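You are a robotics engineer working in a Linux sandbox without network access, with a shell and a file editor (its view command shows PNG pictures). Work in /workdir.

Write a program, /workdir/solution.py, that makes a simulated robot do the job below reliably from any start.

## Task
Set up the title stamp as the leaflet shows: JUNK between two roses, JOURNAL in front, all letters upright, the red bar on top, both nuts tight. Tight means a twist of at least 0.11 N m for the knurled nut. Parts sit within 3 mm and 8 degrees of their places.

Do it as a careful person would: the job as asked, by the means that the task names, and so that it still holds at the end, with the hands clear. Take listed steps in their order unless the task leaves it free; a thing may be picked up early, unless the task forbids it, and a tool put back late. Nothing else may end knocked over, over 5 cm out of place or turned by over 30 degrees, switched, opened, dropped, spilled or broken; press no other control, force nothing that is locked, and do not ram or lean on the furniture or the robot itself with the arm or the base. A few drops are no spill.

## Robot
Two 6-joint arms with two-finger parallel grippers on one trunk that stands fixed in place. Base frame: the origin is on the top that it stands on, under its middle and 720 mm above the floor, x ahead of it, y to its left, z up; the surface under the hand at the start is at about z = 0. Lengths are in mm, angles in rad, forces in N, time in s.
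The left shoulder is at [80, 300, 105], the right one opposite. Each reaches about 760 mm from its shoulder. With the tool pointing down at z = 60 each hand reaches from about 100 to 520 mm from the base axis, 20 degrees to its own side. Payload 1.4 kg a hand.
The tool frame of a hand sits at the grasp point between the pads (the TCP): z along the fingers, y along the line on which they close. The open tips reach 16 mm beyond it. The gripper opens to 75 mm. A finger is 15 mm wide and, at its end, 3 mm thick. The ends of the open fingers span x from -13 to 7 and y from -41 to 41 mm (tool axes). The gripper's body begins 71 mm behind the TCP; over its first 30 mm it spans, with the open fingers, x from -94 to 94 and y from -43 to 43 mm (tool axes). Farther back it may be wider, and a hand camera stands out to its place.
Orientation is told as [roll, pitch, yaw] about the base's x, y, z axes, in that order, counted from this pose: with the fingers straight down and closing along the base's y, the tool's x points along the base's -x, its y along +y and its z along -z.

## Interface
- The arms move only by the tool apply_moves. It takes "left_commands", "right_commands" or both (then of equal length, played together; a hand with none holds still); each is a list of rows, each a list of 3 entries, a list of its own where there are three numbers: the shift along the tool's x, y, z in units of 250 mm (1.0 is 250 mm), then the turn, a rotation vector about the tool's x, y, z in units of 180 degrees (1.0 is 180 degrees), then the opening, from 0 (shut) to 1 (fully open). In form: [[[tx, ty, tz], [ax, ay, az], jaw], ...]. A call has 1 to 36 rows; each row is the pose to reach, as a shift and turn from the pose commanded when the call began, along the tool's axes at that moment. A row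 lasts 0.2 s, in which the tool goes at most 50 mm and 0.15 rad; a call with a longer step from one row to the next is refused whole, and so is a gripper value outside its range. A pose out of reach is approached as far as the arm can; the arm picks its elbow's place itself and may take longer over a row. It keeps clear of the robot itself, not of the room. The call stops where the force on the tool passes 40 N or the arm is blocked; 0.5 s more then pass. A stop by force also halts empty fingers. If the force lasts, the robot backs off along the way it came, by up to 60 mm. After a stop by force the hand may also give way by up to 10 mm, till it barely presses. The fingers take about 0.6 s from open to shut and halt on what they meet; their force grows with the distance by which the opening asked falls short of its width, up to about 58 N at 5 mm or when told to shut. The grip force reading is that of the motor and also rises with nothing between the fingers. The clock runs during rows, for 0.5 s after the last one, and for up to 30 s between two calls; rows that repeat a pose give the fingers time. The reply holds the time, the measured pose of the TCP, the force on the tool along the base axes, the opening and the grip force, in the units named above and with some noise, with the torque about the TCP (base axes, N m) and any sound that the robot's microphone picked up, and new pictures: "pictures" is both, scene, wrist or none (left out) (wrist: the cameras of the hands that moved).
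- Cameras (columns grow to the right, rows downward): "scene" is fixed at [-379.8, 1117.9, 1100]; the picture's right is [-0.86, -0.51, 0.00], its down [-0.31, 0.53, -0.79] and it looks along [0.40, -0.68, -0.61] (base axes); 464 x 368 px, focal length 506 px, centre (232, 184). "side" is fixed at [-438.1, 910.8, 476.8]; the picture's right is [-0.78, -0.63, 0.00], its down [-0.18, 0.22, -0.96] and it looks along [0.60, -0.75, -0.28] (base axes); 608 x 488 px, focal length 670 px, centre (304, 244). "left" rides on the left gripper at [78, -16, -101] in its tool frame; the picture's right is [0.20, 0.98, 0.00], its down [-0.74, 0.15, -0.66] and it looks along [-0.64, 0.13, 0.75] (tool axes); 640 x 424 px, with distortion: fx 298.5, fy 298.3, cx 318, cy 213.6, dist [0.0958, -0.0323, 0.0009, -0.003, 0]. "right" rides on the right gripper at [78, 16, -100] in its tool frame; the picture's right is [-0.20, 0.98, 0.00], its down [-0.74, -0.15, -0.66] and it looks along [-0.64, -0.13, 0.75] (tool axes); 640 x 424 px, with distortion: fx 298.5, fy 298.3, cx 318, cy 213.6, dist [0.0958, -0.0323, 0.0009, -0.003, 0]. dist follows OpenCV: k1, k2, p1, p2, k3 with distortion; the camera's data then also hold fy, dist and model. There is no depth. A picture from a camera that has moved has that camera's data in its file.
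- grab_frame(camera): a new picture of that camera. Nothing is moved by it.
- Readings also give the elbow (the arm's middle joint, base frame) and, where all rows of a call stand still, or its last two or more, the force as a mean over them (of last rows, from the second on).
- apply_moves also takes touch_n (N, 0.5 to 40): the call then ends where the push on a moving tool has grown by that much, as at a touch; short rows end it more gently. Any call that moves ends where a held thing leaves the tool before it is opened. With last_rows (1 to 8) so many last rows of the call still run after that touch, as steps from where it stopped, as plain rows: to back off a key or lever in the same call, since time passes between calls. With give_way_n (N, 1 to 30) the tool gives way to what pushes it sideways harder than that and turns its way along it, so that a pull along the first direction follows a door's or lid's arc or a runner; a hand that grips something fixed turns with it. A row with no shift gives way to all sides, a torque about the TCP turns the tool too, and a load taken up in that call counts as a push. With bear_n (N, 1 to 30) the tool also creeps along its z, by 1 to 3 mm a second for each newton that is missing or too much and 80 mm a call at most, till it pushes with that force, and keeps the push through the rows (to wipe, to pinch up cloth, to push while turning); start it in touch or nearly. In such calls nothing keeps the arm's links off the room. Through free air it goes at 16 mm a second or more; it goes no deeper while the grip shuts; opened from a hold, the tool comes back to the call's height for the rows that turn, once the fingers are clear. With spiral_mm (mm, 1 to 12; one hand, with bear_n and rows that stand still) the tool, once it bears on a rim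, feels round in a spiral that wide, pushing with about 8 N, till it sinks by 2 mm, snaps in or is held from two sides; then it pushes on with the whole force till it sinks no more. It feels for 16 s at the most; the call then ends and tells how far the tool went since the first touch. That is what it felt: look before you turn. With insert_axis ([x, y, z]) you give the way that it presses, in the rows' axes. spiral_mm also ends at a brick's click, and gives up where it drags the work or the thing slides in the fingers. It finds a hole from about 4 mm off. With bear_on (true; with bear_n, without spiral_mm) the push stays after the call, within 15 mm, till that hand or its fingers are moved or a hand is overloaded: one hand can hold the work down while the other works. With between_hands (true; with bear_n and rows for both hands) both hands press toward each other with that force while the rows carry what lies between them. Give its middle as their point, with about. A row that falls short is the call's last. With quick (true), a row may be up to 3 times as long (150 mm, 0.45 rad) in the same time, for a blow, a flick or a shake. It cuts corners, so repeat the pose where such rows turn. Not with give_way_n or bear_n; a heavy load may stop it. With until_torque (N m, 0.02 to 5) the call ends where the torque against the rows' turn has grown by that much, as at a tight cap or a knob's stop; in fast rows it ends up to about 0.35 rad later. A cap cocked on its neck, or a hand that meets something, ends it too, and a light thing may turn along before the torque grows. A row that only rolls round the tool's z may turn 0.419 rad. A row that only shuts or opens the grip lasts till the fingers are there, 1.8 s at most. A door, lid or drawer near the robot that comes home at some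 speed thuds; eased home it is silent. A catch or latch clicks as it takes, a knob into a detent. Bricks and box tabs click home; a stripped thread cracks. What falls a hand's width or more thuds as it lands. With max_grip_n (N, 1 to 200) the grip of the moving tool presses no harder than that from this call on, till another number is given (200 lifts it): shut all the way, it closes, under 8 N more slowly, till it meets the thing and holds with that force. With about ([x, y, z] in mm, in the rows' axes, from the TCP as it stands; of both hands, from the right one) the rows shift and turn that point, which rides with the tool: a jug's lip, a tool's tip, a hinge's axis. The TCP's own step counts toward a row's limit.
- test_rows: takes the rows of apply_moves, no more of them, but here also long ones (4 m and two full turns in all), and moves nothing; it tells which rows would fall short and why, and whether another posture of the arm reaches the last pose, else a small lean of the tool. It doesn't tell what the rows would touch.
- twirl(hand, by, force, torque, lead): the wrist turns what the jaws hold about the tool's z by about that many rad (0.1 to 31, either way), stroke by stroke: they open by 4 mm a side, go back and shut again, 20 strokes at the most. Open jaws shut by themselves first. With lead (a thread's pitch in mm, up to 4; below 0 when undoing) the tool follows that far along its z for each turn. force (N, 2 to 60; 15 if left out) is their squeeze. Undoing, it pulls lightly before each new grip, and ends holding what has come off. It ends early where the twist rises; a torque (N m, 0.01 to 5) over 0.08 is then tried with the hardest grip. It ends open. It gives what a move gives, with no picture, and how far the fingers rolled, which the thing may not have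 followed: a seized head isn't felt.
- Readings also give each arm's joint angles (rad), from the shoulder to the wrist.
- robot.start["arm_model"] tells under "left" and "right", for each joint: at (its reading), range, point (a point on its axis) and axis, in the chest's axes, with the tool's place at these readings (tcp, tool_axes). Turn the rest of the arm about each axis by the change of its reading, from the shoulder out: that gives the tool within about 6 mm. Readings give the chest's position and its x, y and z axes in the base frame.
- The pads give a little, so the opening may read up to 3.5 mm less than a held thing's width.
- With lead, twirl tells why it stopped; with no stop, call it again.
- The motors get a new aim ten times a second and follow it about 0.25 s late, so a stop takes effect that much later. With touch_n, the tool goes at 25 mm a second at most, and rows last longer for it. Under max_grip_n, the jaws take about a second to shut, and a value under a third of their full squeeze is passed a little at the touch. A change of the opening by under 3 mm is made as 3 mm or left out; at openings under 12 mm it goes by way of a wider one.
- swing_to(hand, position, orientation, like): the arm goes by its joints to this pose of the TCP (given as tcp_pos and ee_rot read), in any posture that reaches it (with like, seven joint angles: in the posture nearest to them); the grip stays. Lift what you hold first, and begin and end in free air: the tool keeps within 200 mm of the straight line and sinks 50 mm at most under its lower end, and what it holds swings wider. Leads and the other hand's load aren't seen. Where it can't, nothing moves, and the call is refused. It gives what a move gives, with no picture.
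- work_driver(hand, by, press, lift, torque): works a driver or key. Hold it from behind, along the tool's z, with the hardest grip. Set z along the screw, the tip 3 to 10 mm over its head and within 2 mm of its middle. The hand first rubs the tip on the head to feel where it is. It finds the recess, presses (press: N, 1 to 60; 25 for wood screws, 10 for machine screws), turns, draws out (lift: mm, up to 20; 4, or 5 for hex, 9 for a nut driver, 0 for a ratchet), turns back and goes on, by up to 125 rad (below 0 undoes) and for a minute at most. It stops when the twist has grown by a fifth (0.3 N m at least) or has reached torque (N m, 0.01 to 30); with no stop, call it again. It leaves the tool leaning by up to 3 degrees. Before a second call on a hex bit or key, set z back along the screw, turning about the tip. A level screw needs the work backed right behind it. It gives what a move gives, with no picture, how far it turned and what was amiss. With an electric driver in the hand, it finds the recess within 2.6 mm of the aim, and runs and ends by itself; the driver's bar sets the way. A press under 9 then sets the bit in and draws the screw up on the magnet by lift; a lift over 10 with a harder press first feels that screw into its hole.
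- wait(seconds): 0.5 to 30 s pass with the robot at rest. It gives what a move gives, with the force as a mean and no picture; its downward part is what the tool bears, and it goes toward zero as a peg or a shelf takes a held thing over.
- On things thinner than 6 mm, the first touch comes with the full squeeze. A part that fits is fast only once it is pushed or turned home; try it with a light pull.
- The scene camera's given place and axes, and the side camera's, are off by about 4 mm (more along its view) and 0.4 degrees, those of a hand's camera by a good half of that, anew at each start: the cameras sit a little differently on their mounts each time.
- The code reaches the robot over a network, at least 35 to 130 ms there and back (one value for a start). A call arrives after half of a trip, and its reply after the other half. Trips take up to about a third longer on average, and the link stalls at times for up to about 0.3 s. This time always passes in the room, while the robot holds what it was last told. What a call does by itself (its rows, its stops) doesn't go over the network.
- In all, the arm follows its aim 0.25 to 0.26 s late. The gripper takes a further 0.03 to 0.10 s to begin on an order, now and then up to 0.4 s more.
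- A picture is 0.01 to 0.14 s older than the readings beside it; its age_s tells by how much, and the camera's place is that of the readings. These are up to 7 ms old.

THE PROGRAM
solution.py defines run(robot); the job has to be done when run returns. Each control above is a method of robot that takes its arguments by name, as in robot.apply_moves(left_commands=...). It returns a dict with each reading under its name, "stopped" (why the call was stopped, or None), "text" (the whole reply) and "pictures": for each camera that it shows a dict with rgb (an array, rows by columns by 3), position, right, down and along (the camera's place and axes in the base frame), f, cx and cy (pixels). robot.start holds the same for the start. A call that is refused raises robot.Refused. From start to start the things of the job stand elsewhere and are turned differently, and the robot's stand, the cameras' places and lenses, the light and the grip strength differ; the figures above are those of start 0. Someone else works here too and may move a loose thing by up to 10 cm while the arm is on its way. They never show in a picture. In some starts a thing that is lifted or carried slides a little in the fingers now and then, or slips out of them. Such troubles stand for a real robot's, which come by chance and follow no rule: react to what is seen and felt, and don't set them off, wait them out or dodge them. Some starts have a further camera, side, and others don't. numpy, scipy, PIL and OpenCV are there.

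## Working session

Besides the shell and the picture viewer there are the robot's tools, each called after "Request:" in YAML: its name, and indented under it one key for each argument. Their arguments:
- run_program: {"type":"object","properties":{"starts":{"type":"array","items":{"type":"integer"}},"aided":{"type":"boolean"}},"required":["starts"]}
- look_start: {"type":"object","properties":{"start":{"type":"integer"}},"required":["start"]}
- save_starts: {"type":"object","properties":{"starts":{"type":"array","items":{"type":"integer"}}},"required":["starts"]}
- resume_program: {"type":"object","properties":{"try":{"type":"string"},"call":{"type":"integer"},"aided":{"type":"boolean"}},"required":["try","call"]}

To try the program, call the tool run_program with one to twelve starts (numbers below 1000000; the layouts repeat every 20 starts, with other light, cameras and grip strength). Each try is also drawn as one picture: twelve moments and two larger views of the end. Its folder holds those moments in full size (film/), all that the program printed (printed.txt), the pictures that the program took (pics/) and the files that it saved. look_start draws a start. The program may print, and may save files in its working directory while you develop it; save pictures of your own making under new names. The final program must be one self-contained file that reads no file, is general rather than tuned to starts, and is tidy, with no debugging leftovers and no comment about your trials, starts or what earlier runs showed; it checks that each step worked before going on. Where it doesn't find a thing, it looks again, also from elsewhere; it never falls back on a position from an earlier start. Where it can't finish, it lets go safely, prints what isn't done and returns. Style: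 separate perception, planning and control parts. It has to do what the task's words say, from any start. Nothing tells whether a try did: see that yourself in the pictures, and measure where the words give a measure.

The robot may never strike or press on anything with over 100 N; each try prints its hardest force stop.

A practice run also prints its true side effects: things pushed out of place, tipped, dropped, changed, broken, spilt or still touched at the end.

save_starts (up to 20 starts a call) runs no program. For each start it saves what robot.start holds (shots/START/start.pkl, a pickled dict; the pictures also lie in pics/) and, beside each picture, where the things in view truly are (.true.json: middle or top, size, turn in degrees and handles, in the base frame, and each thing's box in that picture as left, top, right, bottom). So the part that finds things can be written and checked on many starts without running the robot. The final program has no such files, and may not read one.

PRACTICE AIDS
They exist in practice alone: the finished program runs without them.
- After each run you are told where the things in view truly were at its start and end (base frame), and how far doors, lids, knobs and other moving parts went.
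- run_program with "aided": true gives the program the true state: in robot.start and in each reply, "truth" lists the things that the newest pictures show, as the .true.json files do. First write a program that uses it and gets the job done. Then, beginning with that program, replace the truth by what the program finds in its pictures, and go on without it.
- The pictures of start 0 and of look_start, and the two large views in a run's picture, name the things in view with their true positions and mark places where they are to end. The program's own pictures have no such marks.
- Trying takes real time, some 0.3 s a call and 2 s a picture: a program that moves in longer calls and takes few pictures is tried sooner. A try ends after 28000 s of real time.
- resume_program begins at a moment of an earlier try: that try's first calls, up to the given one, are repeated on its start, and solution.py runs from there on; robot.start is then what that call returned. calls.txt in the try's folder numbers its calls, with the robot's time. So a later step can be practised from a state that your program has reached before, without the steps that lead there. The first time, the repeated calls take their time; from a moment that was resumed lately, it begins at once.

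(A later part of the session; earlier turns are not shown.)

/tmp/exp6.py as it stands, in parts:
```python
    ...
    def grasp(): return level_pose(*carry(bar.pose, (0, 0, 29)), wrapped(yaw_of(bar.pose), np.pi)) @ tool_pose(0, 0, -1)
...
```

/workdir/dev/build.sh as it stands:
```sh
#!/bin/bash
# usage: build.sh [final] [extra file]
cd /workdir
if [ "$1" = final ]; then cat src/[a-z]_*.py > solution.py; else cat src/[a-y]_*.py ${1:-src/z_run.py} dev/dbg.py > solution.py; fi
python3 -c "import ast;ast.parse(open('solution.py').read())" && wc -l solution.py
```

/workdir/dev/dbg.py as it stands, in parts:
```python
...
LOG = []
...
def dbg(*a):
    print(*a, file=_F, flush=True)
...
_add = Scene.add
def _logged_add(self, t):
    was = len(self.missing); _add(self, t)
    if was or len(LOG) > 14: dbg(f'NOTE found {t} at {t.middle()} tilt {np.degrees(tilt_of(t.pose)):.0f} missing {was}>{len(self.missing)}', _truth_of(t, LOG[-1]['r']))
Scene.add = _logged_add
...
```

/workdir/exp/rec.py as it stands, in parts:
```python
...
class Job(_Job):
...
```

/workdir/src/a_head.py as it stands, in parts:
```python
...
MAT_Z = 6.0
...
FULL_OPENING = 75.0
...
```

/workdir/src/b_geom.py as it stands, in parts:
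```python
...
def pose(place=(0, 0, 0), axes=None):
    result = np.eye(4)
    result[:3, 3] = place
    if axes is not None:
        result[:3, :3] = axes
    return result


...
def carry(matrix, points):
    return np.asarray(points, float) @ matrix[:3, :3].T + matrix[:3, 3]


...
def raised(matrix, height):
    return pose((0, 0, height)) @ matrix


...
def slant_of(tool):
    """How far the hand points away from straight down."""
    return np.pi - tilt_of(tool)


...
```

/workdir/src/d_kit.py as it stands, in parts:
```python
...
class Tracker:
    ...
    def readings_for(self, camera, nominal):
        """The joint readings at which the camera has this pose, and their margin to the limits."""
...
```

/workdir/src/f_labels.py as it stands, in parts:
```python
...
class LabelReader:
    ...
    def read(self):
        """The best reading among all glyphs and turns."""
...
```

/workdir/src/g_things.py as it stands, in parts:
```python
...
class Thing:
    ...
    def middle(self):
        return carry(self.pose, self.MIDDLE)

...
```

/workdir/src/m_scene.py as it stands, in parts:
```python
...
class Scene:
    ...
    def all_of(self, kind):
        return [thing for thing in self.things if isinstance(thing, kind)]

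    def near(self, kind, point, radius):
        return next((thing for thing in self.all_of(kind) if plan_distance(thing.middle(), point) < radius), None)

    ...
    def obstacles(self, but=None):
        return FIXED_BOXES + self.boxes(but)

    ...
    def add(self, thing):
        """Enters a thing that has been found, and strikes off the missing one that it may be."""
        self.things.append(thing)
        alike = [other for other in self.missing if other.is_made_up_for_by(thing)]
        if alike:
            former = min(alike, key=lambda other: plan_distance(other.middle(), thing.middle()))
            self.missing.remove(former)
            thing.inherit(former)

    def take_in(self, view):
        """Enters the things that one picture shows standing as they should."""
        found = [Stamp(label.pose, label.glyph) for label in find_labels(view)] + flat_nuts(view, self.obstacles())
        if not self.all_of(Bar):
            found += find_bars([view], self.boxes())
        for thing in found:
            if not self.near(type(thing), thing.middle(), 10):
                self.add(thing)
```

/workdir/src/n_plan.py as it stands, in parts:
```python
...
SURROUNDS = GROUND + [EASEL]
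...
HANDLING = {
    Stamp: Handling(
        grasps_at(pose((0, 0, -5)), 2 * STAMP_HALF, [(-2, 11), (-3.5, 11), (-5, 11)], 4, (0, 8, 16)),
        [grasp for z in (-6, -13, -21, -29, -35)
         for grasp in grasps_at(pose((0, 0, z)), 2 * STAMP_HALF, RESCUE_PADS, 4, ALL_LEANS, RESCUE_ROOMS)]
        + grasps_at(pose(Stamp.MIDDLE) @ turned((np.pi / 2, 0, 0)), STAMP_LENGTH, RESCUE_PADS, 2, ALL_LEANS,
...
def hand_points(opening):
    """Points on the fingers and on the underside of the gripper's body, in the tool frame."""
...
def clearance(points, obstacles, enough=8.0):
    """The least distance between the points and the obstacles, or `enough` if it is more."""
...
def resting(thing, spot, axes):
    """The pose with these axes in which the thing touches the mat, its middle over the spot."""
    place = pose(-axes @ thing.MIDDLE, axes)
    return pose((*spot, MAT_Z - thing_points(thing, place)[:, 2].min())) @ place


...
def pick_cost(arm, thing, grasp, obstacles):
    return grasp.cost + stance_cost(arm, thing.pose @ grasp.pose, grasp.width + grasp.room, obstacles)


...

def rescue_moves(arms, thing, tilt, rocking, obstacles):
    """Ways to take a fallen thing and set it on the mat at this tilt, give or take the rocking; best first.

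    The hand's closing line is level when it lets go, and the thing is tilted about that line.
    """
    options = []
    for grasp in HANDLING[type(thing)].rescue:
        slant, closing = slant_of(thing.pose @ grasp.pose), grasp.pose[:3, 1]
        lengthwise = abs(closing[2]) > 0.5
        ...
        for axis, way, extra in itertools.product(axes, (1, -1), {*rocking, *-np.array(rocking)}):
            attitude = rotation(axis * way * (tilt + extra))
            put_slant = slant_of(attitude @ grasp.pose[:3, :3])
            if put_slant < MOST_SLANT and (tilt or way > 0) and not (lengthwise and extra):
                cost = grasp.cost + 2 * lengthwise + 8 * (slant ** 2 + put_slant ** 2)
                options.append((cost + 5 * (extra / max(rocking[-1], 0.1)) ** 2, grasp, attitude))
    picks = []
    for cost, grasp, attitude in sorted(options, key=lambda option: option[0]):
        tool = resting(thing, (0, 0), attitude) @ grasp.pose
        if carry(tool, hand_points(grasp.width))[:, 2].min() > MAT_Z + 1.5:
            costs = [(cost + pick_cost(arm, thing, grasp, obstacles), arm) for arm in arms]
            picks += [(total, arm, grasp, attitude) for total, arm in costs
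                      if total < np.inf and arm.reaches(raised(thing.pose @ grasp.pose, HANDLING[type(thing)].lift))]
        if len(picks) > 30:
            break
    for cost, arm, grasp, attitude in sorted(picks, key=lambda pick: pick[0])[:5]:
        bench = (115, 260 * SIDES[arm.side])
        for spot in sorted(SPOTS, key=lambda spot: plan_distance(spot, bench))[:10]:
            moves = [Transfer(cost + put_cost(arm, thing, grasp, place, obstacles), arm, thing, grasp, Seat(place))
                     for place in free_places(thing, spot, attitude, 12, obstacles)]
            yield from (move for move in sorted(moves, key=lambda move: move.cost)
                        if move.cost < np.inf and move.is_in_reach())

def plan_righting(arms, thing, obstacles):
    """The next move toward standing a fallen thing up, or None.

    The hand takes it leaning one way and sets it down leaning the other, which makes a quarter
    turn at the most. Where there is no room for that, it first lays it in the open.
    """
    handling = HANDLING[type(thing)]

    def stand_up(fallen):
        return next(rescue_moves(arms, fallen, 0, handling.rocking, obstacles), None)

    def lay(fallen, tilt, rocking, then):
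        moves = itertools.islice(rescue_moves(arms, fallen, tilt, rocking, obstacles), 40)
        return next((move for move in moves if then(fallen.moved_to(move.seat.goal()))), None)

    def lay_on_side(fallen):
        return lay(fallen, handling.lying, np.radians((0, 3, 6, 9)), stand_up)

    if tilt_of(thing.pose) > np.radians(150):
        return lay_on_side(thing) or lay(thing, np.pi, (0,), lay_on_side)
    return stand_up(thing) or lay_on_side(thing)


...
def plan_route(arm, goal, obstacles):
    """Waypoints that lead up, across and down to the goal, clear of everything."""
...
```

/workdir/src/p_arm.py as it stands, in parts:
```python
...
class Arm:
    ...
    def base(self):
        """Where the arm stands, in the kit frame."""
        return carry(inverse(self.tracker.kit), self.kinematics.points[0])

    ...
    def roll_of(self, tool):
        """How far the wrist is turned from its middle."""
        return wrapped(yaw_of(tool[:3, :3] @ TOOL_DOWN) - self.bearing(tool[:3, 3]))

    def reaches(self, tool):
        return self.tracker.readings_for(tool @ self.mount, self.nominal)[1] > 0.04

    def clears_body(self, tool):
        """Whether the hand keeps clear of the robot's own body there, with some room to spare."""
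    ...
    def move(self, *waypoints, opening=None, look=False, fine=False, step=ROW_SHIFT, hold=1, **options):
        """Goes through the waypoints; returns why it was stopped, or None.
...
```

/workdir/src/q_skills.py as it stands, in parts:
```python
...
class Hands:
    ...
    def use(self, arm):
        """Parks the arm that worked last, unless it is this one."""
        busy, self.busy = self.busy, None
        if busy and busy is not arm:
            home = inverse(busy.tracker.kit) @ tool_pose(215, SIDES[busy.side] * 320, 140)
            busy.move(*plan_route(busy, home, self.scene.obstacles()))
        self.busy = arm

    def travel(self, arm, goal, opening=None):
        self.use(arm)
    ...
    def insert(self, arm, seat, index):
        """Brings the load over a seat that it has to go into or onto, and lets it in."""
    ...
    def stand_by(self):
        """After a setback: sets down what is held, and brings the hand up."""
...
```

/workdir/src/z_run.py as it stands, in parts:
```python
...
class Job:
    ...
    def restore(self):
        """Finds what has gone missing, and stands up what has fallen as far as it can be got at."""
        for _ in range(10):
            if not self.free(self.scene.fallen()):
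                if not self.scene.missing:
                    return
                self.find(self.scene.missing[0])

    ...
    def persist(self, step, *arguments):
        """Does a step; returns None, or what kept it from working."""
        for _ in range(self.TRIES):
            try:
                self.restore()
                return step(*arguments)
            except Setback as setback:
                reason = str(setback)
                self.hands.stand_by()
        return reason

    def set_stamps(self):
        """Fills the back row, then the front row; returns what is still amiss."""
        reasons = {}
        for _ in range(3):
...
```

View /tmp/a.png

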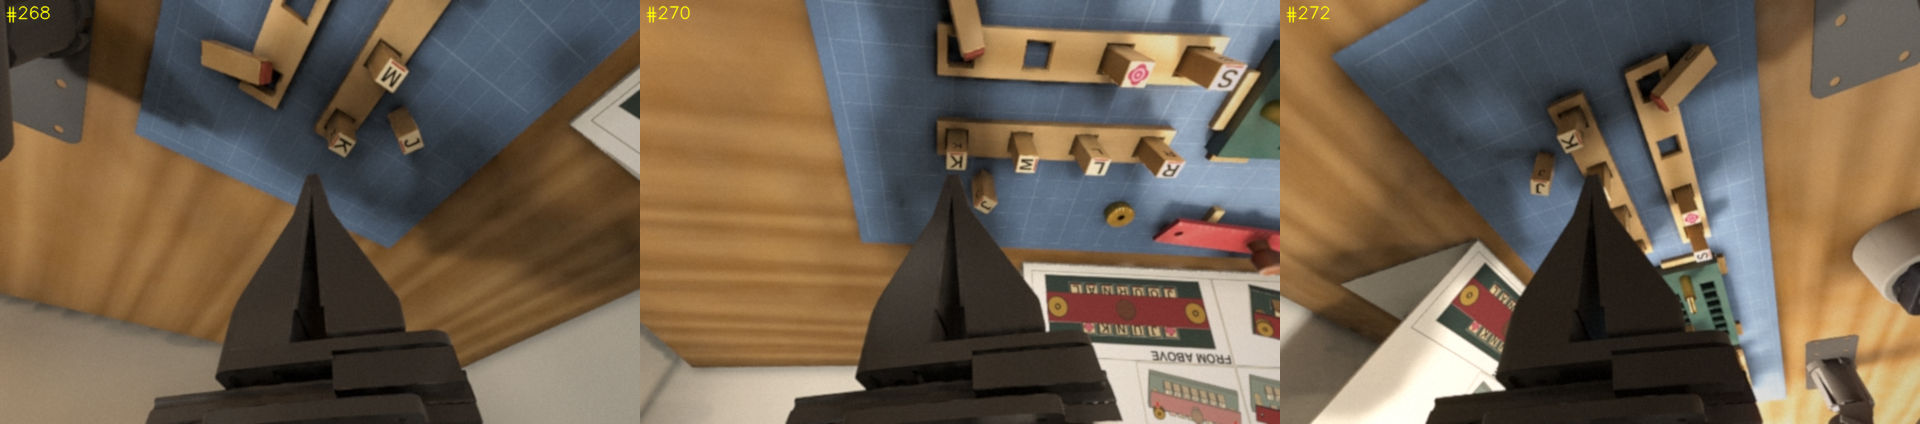

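```bash
cd /workdir && cat /tmp/e1.py | head -50; grep -n "left_ left\|would fall" /dev/null; python3 - <<'EOF'
import pickle,sys
sys.path.insert(0,'/workdir/dev')
D=pickle.load(open('/workdir/runs/025_start54/log.pkl','rb'))
m=D['start']['arm_model']['right']
for k in ('at','range','point','axis'): print(k,m[k])
EOF
```

```text
# offline planning test: normal job
exec(open('/workdir/dev/load.py').read())
exec(open('/workdir/src/z_run.py').read())
class R:
    n=0
    def test_rows(s,**k): R.n+=1; return {'text':'every row is in reach'}
def make(st,o):
    r=R(); r.start=st; job=Job(r)
    for a in job.hands.arms: a.tracker=Tracker(a.kinematics,pose(o)); a.tool=inverse(pose(o))@a.tool
    return job
if __name__=='__main__':
  for s in map(int,sys.argv[1:]):
    st=pickle.load(open(f'/workdir/shots/{s}/start.pkl','rb')); T=log5(s)[0]['truth']; o=log5(s)[1]; job=make(st,o)
    for t in T:
        c=np.array(t['centre'])-o; yaw=np.radians(t['yaw']+90)
        if 'stamp' in t['name']: job.scene.things.append(Stamp(level_pose(c[0],c[1],48,yaw),tname(t)))
        elif 'bar' in t['name']: job.scene.things.append(Bar(level_pose(c[0],c[1],c[2]-12,yaw)))
        elif 'nut' in t['name']: job.scene.things.append(Nut(level_pose(c[0],c[1],17,0)))
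    out=[]; t0=time.time(); R.n=0
    def transfer(p):
        pick=p.thing.pose@p.grasp.pose; put=p.seat.goal(p.index)@p.grasp.pose
        out.append(f"{str(p.thing)[-1] if 'rose' not in str(p.thing) else '*'}{'' if p.seat.depth else '~'}{p.arm.side[0]}{np.degrees(p.arm.roll_of(pick)):.0f}/{np.degrees(slant_of(pick)):.0f}:{p.cost:.0f}")
        p.thing.pose=p.seat.goal(p.index)
    job.hands.transfer=transfer; job.scene.locate=lambda *a:True; job.hands.tighten=lambda *a:None; job.hands.look_at=lambda *a:[0]; Nut.locate_on_stud=lambda *a:True
    for p in job.pockets: job.set_stamp(p)
    job.set_bar(); job.set_nut(82); job.set_nut(-82)
    looks=[(p,r) for p in Job.SURVEY+Job.SEARCH for r in (None,)+Job.ALL_ROUND if plan_look(job.hands.arms,p,r) is None]
    print('layout',s,o,f'{time.time()-t0:.0f}s tests {R.n}',*out,'no look:',looks)
at [0.00436, 0.43476, 0.0, 1.2692, 1.44112, 1.56731, 0.00855]
range [[-2.58309, 3.01942], [-1.53589, 2.05949], [0.0, 0.0], [0.03491, 3.05433], [-1.53589, 1.53589], [0.03491, 3.10669], [-2.05949, 2.05949]]
point [[60.0, -300.0, -40.9], [80.0, -299.9, 0.0], [80.0, -299.9, 0.0], [191.2, -299.4, 239.5], [442.0, -298.3, 266.4], [481.2, -298.2, 192.3], [441.6, -298.2, 157.1]]
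axis [[0.0, 0.0, 1.0], [-0.0043, 1.0, 0.0], [0.0, 0.0, 0.0], [-0.0043, 1.0, 0.0], [-0.0043, 1.0, 0.0], [-1.0, -0.0043, 0.0035], [-0.0035, 0.0036, -1.0]]
```

```bash
cd /workdir && cat > exp/reach.py <<'EOF'
exec(open('/workdir/exp/rec.py').read())
REPLAY = ('025_start54', 272)
class Done(Exception): pass
_free = Job.free
def free(self, things):
    if len(LOG) < 272: return _free(self, things)
    thing = things[0]; obstacles = SURROUNDS + self.scene.obstacles(but=thing)
    dbg('RR', thing.pose, thing.middle())
    for arm in self.hands.arms:
        seen = set()
        for g in HANDLING[Stamp].rescue:
            tool = thing.pose @ g.pose
            if slant_of(tool) > np.radians(75): continue
            pts = carry(tool, hand_points(g.width + g.room)); room = clearance(pts, obstacles, 4.0)
            if room < 0.5 or abs(arm.roll_of(tool)) > 2.3: continue
            margin = arm.tracker.readings_for(tool @ arm.mount, arm.nominal)[1]
            if margin < 0.02: continue
            key = tuple(np.round(tool[:3, :3].ravel(), 2)) + (round(g.pose[2, 3] / 12),)
            if key in seen: continue
            seen.add(key)
            gap = np.linalg.norm(carry(tool, hand_points(FULL_OPENING))[:, :2] - arm.base()[:2], axis=1).min()
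            ok = ''
            if arm.side == 'right':
                arm.tested.clear(); ok = arm.clears_body(tool), LOG[-1]['r']['text'][35:150]
            dbg('RR', arm.side[0], tool[:3, 3], 'w', g.width, 'z', np.round(tool[:3, 2], 2).tolist(), 'roll %.0f room %.1f margin %.2f gap %.0f' % (np.degrees(arm.roll_of(tool)), room, margin, gap), ok)
    raise Done
Job.free = free
EOF
dev/build.sh exp/reach.py
```

```text
2322 solution.py
```

Request:
resume_program:
  try: "025_start54"
  call: 272
  aided: true

```text
start 54: the program ran to its end; ended at 821 s after 67 calls; force stops 0; side effects: none; picture: runs/026_start54/film.png
truly, at the start (base frame, mm): rose stamp middle [260.0, 325.0, 27.0], turned -90.0 degrees; letter j stamp middle [200.0, 325.0, 27.0], turned -90.0 degrees; letter u stamp middle [200.0, -265.0, 27.0], turned 0.0 degrees; letter n stamp middle [200.0, 225.0, 27.0], turned 0.0 degrees; letter k stamp middle [260.0, -265.0, 27.0], turned -90.0 degrees; rose stamp middle [200.0, -165.0, 27.0], turned -180.0 degrees; letter j stamp middle [200.0, -215.0, 27.0], turned -90.0 degrees; letter o stamp middle [200.0, 275.0, 27.0], turned -90.0 degrees; letter u stamp middle [260.0, 175.0, 27.0], turned -180.0 degrees; letter r stamp middle [260.0, -115.0, 27.0], turned -90.0 degrees; letter n stamp middle [260.0, 275.0, 27.0], turned 0.0 degrees; letter a stamp middle [200.0, 175.0, 27.0], turned -90.0 degrees; letter l stamp middle [260.0, -165.0, 27.0], turned -90.0 degrees; pressure bar middle [359.0, 33.0, 29.0], turned -98.0 degrees; knurled nut middle [330.0, 186.0, 12.0], turned -90.0 degrees; knurled nut middle [331.0, -107.0, 12.0], turned -19.0 degrees
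truly, at the end (base frame, mm): rose stamp middle [246.0, 77.0, 27.0], turned 179.0 degrees; letter j stamp middle [246.0, 58.0, 27.0], turned -90.0 degrees; letter u stamp middle [181.0, -264.0, 20.0], turned -180.0 degrees; letter n stamp middle [200.0, 225.0, 27.0], turned 0.0 degrees; letter k stamp middle [260.0, -265.0, 27.0], turned -90.0 degrees; rose stamp middle [200.0, -165.0, 27.0], turned -180.0 degrees; letter j stamp middle [298.0, -240.0, 27.0], turned -31.0 degrees; letter o stamp middle [200.0, 275.0, 27.0], turned -90.0 degrees; letter u stamp middle [260.0, 175.0, 27.0], turned -180.0 degrees; letter r stamp middle [260.0, -115.0, 27.0], turned -90.0 degrees; letter n stamp middle [260.0, 275.0, 27.0], turned 0.0 degrees; letter a stamp middle [200.0, 175.0, 27.0], turned -90.0 degrees; letter l stamp middle [260.0, -165.0, 27.0], turned -90.0 degrees; pressure bar middle [359.0, 33.0, 29.0], turned -97.0 degrees; knurled nut middle [330.0, 186.0, 12.0], turned -90.0 degrees; knurled nut middle [331.0, -107.0, 12.0], turned -19.0 degrees
un
    _run(robot)
    ~~~~^^^^^^^
  File "<string>", line 207, in run
  File "<string>", line 194, in do
  File "<string>", line 184, in set_stamps
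  File "<string>", line 172, in persist
  File "<string>", line 77, in restore
  File "solution.py", line 2244, in free
    raise Done
<run_path>.Done
```

```bash
cd /workdir && grep -c "^RR r" runs/026_start54/dbg.txt; grep -c "^RR l" runs/026_start54/dbg.txt; grep "^RR r" runs/026_start54/dbg.txt | sed 's/row [0-9, ]*(row [0-9]*: the arm would//; s/no clear.*//' | cut -c1-170 | awk 'NR%2==1' | head -45; grep "^RR l" runs/026_start54/dbg.txt | cut -c1-120 | awk 'NR%4==1' | head -14
```

```text
67
3
RR r [ -53.9 -296.    25.7] w 14.0 z [-0.34, -0.22, -0.92] roll -3 room 0.7 margin 0.34 gap 39 (True, '')
RR r [ -56.  -296.6   26.3] w 14.0 z [-0.14, -0.17, -0.98] roll -3 room 1.9 margin 0.44 gap 14 (False, "(row 3: the arm would meet the robot's body; short by 38.0 mm and 
RR r [ -58.2 -297.3   26.5] w 14.0 z [0.06, -0.11, -0.99] roll -2 room 2.6 margin 0.52 gap 1 (False, "(row 3: the arm would meet the robot's body; short by 63.0 mm and 0.
RR r [ -60.4 -298.    26.2] w 14.0 z [0.25, -0.04, -0.97] roll -1 room 1.4 margin 0.41 gap 2 (False, "(row 3: the arm would meet the robot's body; short by 79.0 mm and 0.
RR r [ -62.4 -298.7   25.5] w 14.0 z [0.44, 0.03, -0.9] roll -0 room 0.9 margin 0.30 gap 3 (False, "(row 3: the arm would meet the robot's body; short by 93.0 mm and 0.22
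RR r [ -66.4 -299.8   27.1] w 14.0 z [0.61, 0.09, -0.79] roll 0 room 2.6 margin 0.22 gap 3 (False, "(row 3: the arm would meet the robot's body; short by 106.0 mm and 0.3
RR r [ -51.4 -294.4   32.6] w 14.0 z [-0.34, -0.22, -0.92] roll -4 room 2.4 margin 0.31 gap 42 (True, '')
RR r [ -49.8 -294.4   28.6] w 14.0 z [-0.14, -0.17, -0.98] roll -3 room 1.7 margin 0.43 gap 20 (False, "(row 3: the arm would meet the robot's body; short by 29.0 mm and 
RR r [ -56.2 -296.5   27.8] w 14.0 z [0.44, 0.03, -0.9] roll -0 room 2.7 margin 0.31 gap 2 (False, "(row 3: the arm would meet the robot's body; short by 87.0 mm and 0.20
RR r [ -58.1 -297.2   26.6] w 14.0 z [0.61, 0.09, -0.79] roll 0 room 2.2 margin 0.21 gap 1 (False, "(row 3: the arm would meet the robot's body; short by 100.0 mm and 0.3
RR r [ -50.8 -294.2   32.3] w 14.0 z [-0.04, -0.14, -0.99] roll -2 room 4.0 margin 0.46 gap 9 (False, "(row 3: the arm would meet the robot's body; short by 41.0 mm and 0
RR r [ -46.  -292.8   31.4] w 14.0 z [0.16, -0.07, -0.99] roll -2 room 2.2 margin 0.52 gap 3 (False, "(row 3: the arm would meet the robot's body; short by 57.0 mm and 0.
RR r [ -48.1 -293.6   30.8] w 14.0 z [0.35, -0.01, -0.94] roll -1 room 2.2 margin 0.39 gap 3 (False, "(row 3: the arm would meet the robot's body; short by 73.0 mm and 0.
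RR r [ -50.1 -294.3   29.9] w 14.0 z [0.53, 0.06, -0.85] roll -0 room 1.6 margin 0.28 gap 3 (False, "(row 3: the arm would meet the robot's body; short by 87.0 mm and 0.2
RR r [ -39.8 -290.1   38.1] w 14.0 z [-0.24, -0.19, -0.95] roll -3 room 4.0 margin 0.34 gap 42 (True, '')
RR r [ -36.7 -289.6   34. ] w 14.0 z [-0.04, -0.14, -0.99] roll -2 room 0.9 margin 0.47 gap 24 (False, "(row 3: the arm would meet the robot's body; short by 26.0 mm and 
RR r [ -38.9 -290.3   34. ] w 14.0 z [0.16, -0.07, -0.99] roll -2 room 1.7 margin 0.55 gap 2 (False, "(row 3: the arm would meet the robot's body; short by 50.0 mm and 0.
RR r [ -43.8 -292.1   31.8] w 14.0 z [0.61, 0.09, -0.79] roll 0 room 1.6 margin 0.24 gap 2 (False, "(row 3: the arm would meet the robot's body; short by 88.0 mm and 0.33
RR r [ -35.7 -289.1   35.4] w 14.0 z [0.35, -0.01, -0.94] roll -1 room 1.9 margin 0.43 gap 1 (False, "(row 3: the arm would meet the robot's body; short by 62.0 mm and 0.
RR r [ -37.6 -289.8   34.5] w 14.0 z [0.53, 0.06, -0.85] roll -0 room 0.7 margin 0.30 gap 2 (False, "(row 3: the arm would meet the robot's body; short by 76.0 mm and 0.2
RR r [ -39.3 -290.5   33.1] w 14.0 z [0.68, 0.12, -0.72] roll 1 room 0.6 margin 0.19 gap 1 (False, "(row 3: the arm would meet the robot's body; short by 88.0 mm and 0.38
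RR r [ -27.  -286.    38.4] w 14.0 z [-0.34, -0.22, -0.92] roll -3 room 0.9 margin 0.27 gap 68 (True, '')
RR r [ -29.8 -286.8   39.3] w 14.0 z [-0.14, -0.17, -0.98] roll -3 room 4.0 margin 0.39 gap 42 (True, '')
RR r [ -48.1 -293.6   30.8] w 42.0 z [0.35, -0.01, -0.94] roll 89 room 0.6 margin 0.30 gap 25 (False, "(row 5: the arm would meet the robot's body; short by 13.0 mm and 0
RR r [ -47.3 -295.7   30.9] w 42.0 z [0.28, 0.19, -0.94] roll 92 room 0.6 margin 0.29 gap 26 (False, "(row 5: the arm would meet the robot's body; short by 17.0 mm and 0.
RR r [ -47.7 -294.7   30.9] w 42.0 z [0.32, 0.09, -0.94] roll -89 room 1.0 margin 0.31 gap 26 (False, "(row 4: the arm would meet the robot's body; short by 20.0 mm and 0
RR r [ -50.4 -289.3   32.9] w 42.0 z [0.42, -0.3, -0.86] roll 84 room 1.4 margin 0.38 gap 20 (True, '')
RR r [ -49.8 -292.1   33.9] w 42.0 z [0.38, -0.11, -0.92] roll 87 room 2.2 margin 0.33 gap 26 (False, "(row 5: the arm would meet the robot's body; short by 10.0 mm and 0
RR r [ -47.1 -299.2   33.6] w 42.0 z [0.2, 0.38, -0.9] roll 96 room 1.5 margin 0.20 gap 24 (False, "(row 5: the arm would meet the robot's body; short by 17.0 mm and 0.17
RR r [ -45.8 -301.6   32.5] w 42.0 z [0.11, 0.55, -0.83] roll -80 room 1.2 margin 0.47 gap 18 (True, '')
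RR r [ -47.1 -299.2   33.6] w 42.0 z [0.2, 0.38, -0.9] roll -84 room 2.0 margin 0.39 gap 24 (False, "(row 4: the arm would meet the robot's body; short by 6.0 mm and 0.03
RR r [ -49.3 -293.6   34.1] w 42.0 z [0.35, -0.01, -0.94] roll -91 room 2.5 margin 0.31 gap 25 (False, "(row 4: the arm would meet the robot's body; short by 24.0 mm and 
RR r [ -50.1 -290.7   33.5] w 42.0 z [0.4, -0.2, -0.89] roll -95 room 1.3 margin 0.31 gap 24 (False, "(row 5: the arm would meet the robot's body; short by 27.0 mm and 0.
RR r [ -52.6 -284.8   34.5] w 42.0 z [0.45, -0.48, -0.75] roll 79 room 2.0 margin 0.47 gap 12 (False, "(row 5: the arm would meet the robot's body; short by 14.0 mm and 0
RR l [ -50.6 -288.    32.2] w 42.0 z [0.44, -0.39, -0.81] roll 4 room 1.4 margin 0.63 gap 417 
```

```bash
cd /workdir && python3 - <<'EOF'
p='src/n_plan.py'; s=open(p).read()
old=s[s.index('def rescue_moves'):s.index('def plan_righting')]
open('/tmp/old_rescue.py','w').write(old.replace('def rescue_moves','def old_rescue_moves'))
s=s.replace('''        tool = resting(thing, (0, 0), attitude) @ grasp.pose
        if carry(tool, hand_points(grasp.width))[:, 2].min() > MAT_Z + 1.5:
            costs = [(cost + pick_cost(arm, thing, grasp, obstacles), arm) for arm in arms]
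            picks += [(total, arm, grasp, attitude) for total, arm in costs
                      if total < np.inf and arm.reaches(raised(thing.pose @ grasp.pose, HANDLING[type(thing)].lift))]
''','''        pick, put = thing.pose @ grasp.pose, resting(thing, (0, 0), attitude) @ grasp.pose
        if carry(put, hand_points(grasp.width))[:, 2].min() > MAT_Z + 1.5:
            costs = [(cost + pick_cost(arm, thing, grasp, obstacles), arm) for arm in arms]
            picks += [(total, arm, grasp, attitude) for total, arm in costs if total < np.inf
                      and arm.reaches(raised(pick, HANDLING[type(thing)].lift)) and arm.clears_body(pick)]
''')
open(p,'w').write(s)
EOF
cat > exp/reach.py <<'EOF'
exec(open('/workdir/exp/rec.py').read())
exec(open('/tmp/old_rescue.py').read())
REPLAY = ('025_start54', 272)
_new = rescue_moves
def rescue_moves(*a): return (old_rescue_moves if len(LOG) < 272 else _new)(*a)
Job.set_bar = lambda self: None
Job.set_nut = lambda self, y: None
EOF
dev/build.sh exp/reach.py
```

```text
2302 solution.py
```

Request:
resume_program:
  try: "025_start54"
  call: 272
  aided: true

```text
start 54: the program ran to its end; ended at 1230 s after 324 calls; force stops 0; side effects: none; picture: runs/027_start54/film.png
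truly, at the start (base frame, mm): rose stamp middle [260.0, 325.0, 27.0], turned -90.0 degrees; letter j stamp middle [200.0, 325.0, 27.0], turned -90.0 degrees; letter u stamp middle [200.0, -265.0, 27.0], turned 0.0 degrees; letter n stamp middle [200.0, 225.0, 27.0], turned 0.0 degrees; letter k stamp middle [260.0, -265.0, 27.0], turned -90.0 degrees; rose stamp middle [200.0, -165.0, 27.0], turned -180.0 degrees; letter j stamp middle [200.0, -215.0, 27.0], turned -90.0 degrees; letter o stamp middle [200.0, 275.0, 27.0], turned -90.0 degrees; letter u stamp middle [260.0, 175.0, 27.0], turned -180.0 degrees; letter r stamp middle [260.0, -115.0, 27.0], turned -90.0 degrees; letter n stamp middle [260.0, 275.0, 27.0], turned 0.0 degrees; letter a stamp middle [200.0, 175.0, 27.0], turned -90.0 degrees; letter l stamp middle [260.0, -165.0, 27.0], turned -90.0 degrees; pressure bar middle [359.0, 33.0, 29.0], turned -98.0 degrees; knurled nut middle [330.0, 186.0, 12.0], turned -90.0 degrees; knurled nut middle [331.0, -107.0, 12.0], turned -19.0 degrees
truly, at the end (base frame, mm): rose stamp middle [246.0, 77.0, 27.0], turned 179.0 degrees; letter j stamp middle [246.0, 58.0, 27.0], turned -90.0 degrees; letter u stamp middle [246.0, 39.0, 27.0], turned -90.0 degrees; letter n stamp middle [204.0, 11.0, 27.0], turned -90.0 degrees; letter k stamp middle [246.0, 1.0, 27.0], turned -90.0 degrees; rose stamp middle [246.0, -18.0, 27.0], turned -90.0 degrees; letter j stamp middle [204.0, 87.0, 27.0], turned -90.0 degrees; letter o stamp middle [204.0, 68.0, 27.0], turned -90.0 degrees; letter u stamp middle [204.0, 49.0, 27.0], turned -90.0 degrees; letter r stamp middle [204.0, 30.0, 27.0], turned -90.0 degrees; letter n stamp middle [246.0, 21.0, 27.0], turned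 -90.0 degrees; letter a stamp middle [204.0, -8.0, 27.0], turned -90.0 degrees; letter l stamp middle [204.0, -27.0, 27.0], turned -90.0 degrees; pressure bar middle [359.0, 33.0, 29.0], turned -97.0 degrees; knurled nut middle [330.0, 186.0, 12.0], turned -90.0 degrees; knurled nut middle [331.0, -107.0, 12.0], turned -19.0 degrees
The title stamp is set up.
```

```bash
cd /workdir && awk '/^#/{n=$1} /^(SETBACK|Traceback|NOTE)/{print n,$0}' runs/025_start60/dbg.txt | cut -c1-140 | head -8; awk '/^#/{n=$1} /^(SETBACK|Traceback|NOTE|== stamp right)/{print n,$0}' runs/027_start54/dbg.txt | cut -c1-150 | tail -9; python3 - <<'EOF'
p='src/m_scene.py'; s=open(p).read()
s=s.replace('''        """Enters a thing that has been found, and strikes off the missing one that it may be."""
        self.things.append(thing)
''','''        """Enters a thing that has been found, unless it is known, and strikes off the missing one that it may be."""
        if any(np.linalg.norm(known.middle() - thing.middle()) < 10 for known in self.all_of(type(thing))):
            return
        self.things.append(thing)
''')
s=s.replace('''        for thing in found:
            if not self.near(type(thing), thing.middle(), 10):
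                self.add(thing)
''','''        for thing in found:
            self.add(thing)
''')
open(p,'w').write(s)
p='src/q_skills.py'; s=open(p).read()
s=s.replace('''            busy.move(*plan_route(busy, home, self.scene.obstacles()))
''','''            busy.move(*plan_route(busy, home, self.scene.obstacles()))
            for other in self.arms:
                other.tested.clear()        # the arm now parked may have been in the way
''')
open(p,'w').write(s)
p='src/z_run.py'; s=open(p).read()
s=s.replace('''        """Does a step; returns None, or what kept it from working."""
        for _ in range(self.TRIES):
            try:
                self.restore()
                return step(*arguments)
            except Setback as setback:
                reason = str(setback)
                self.hands.stand_by()
        return reason
''','''        """Does a step; returns None, or what kept it from working."""
        reason = None
        for _ in range(self.TRIES):
            try:
                self.restore()
                return step(*arguments)
            except Setback as setback:
                self.hands.stand_by()
                if str(setback) == reason:
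                    self.hands.use(None)
                reason = str(setback)
        return reason
''')
open(p,'w').write(s)
p='dev/dbg.py'; s=open(p).read()
s=s.replace("was = len(self.missing); _add(self, t)\n    if was or len(LOG) > 14:","was = len(self.missing); _add(self, t)\n    if t in self.things and (was or len(LOG) > 14):")
open(p,'w').write(s)
EOF
dev/build.sh final && python3 dev/lint.py; OMP_NUM_THREADS=1 python3 /tmp/e1.py 0 12 2>&1 | cut -c1-330
```

```text
#63 NOTE DROP stamp U at [-21.4  -6.6 104.4]
#66 SETBACK the stamp U slipped out
#71 NOTE found stamp at [  6.  -11.6  28.8] tilt 90 missing 1>0 TRUE d=[0.  0.6 0.2] tilt 90 vs 90
#84 NOTE found stamp at [115.6 269.8  12.7] tilt 91 missing 1>0 TRUE d=[-0.6  0.2  0.3] tilt 90 vs 91
#84 NOTE found stamp at [115.6 269.8  12.7] tilt 91 missing 0>0 TRUE d=[-0.6  0.2  0.3] tilt 90 vs 91
#97 NOTE found stamp U at [ 73.2 271.2  27. ] tilt 0 missing 1>0 TRUE d=[-0.2 -0.2  0. ] tilt 0 vs 0
#98 SETBACK the stamp isn't where it was
#261 NOTE DROP stamp N at [-26.7 193.8 114.6]
#264 SETBACK the stamp U slipped out
#272 NOTE found stamp at [ -44.3 -293.7   20.5] tilt 109 missing 1>0 TRUE d=[ 0.3 -0.3 -0.5] tilt 110 vs 109
#272 == stamp right [ -62.9 -300.4   13.6] -> [ 115. -249.   13.] tilt 109>90 slant 18>36 w14+12 cost 16.2 holder [-0.5 -0.1 -0.1] wall 260
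#422 NOTE found stamp at [ 115.4 -268.2   12.9] tilt 91 missing 1>0 TRUE d=[-0.4  0.2  0.1] tilt 90 vs 91
#422 == stamp right [ 115.7 -247.2   12.6] -> [ 116.6 -267.2   48.6] tilt 91>9 slant 37>45 w14+12 cost 26.5 holder [-0.5 -0.1 -0.1] wall 296
#434 NOTE found stamp U at [ 112.2 -272.2   27. ] tilt 0 missing 1>0 TRUE d=[-0.2  0.2  0. ] tilt 0 vs 0
#519 NOTE DROP stamp U at [ -9.6  71.3 122. ]
#522 SETBACK the stamp U slipped out
#527 NOTE found stamp U at [-7.7 68.6 43. ] tilt 0 missing 1>0 TRUE d=[0.7 0.4 0. ] tilt 0 vs 0
2438 solution.py
never read: ['_', 'run']
unused in inherit 914 {'former'}
unused in follow 983 {'obstacles', 'tool'}
long: [] trailing: []
end '"The title stamp is set up.")\n' suspicious: ['truth']
layout 0 [275.  30.   0.] 4s tests 45 *l-6/0:1 Jr68/8:3 U~r80/0:7 Ul64/0:2 Nl22/0:1 Kr83/0:3 *r-36/0:2 Jl-8/0:1 Ol-83/0:2 U~l-64/0:7 Ul-26/0:1 Rr54/0:3 Nl6/0:1 Al-57/0:1 Lr63/0:2 rl40/0:2 tl20/0:1 tr-29/0:2 no look: []
layout 12 [225.  30.   0.] 4s tests 91 *l-7/0:1 Jr60/0:3 U~r-61/0:9 Ul73/0:2 Nl7/0:1 Kr81/0:3 *r47/0:2 Jl-101/0:2 Ol-81/0:1 U~l-58/0:6 Ul-18/0:1 Rr48/0:2 Nl29/0:6 Al-49/0:1 Lr57/0:2 rl45/0:2 tl23/0:1 tr27/0:1 no look: []
```

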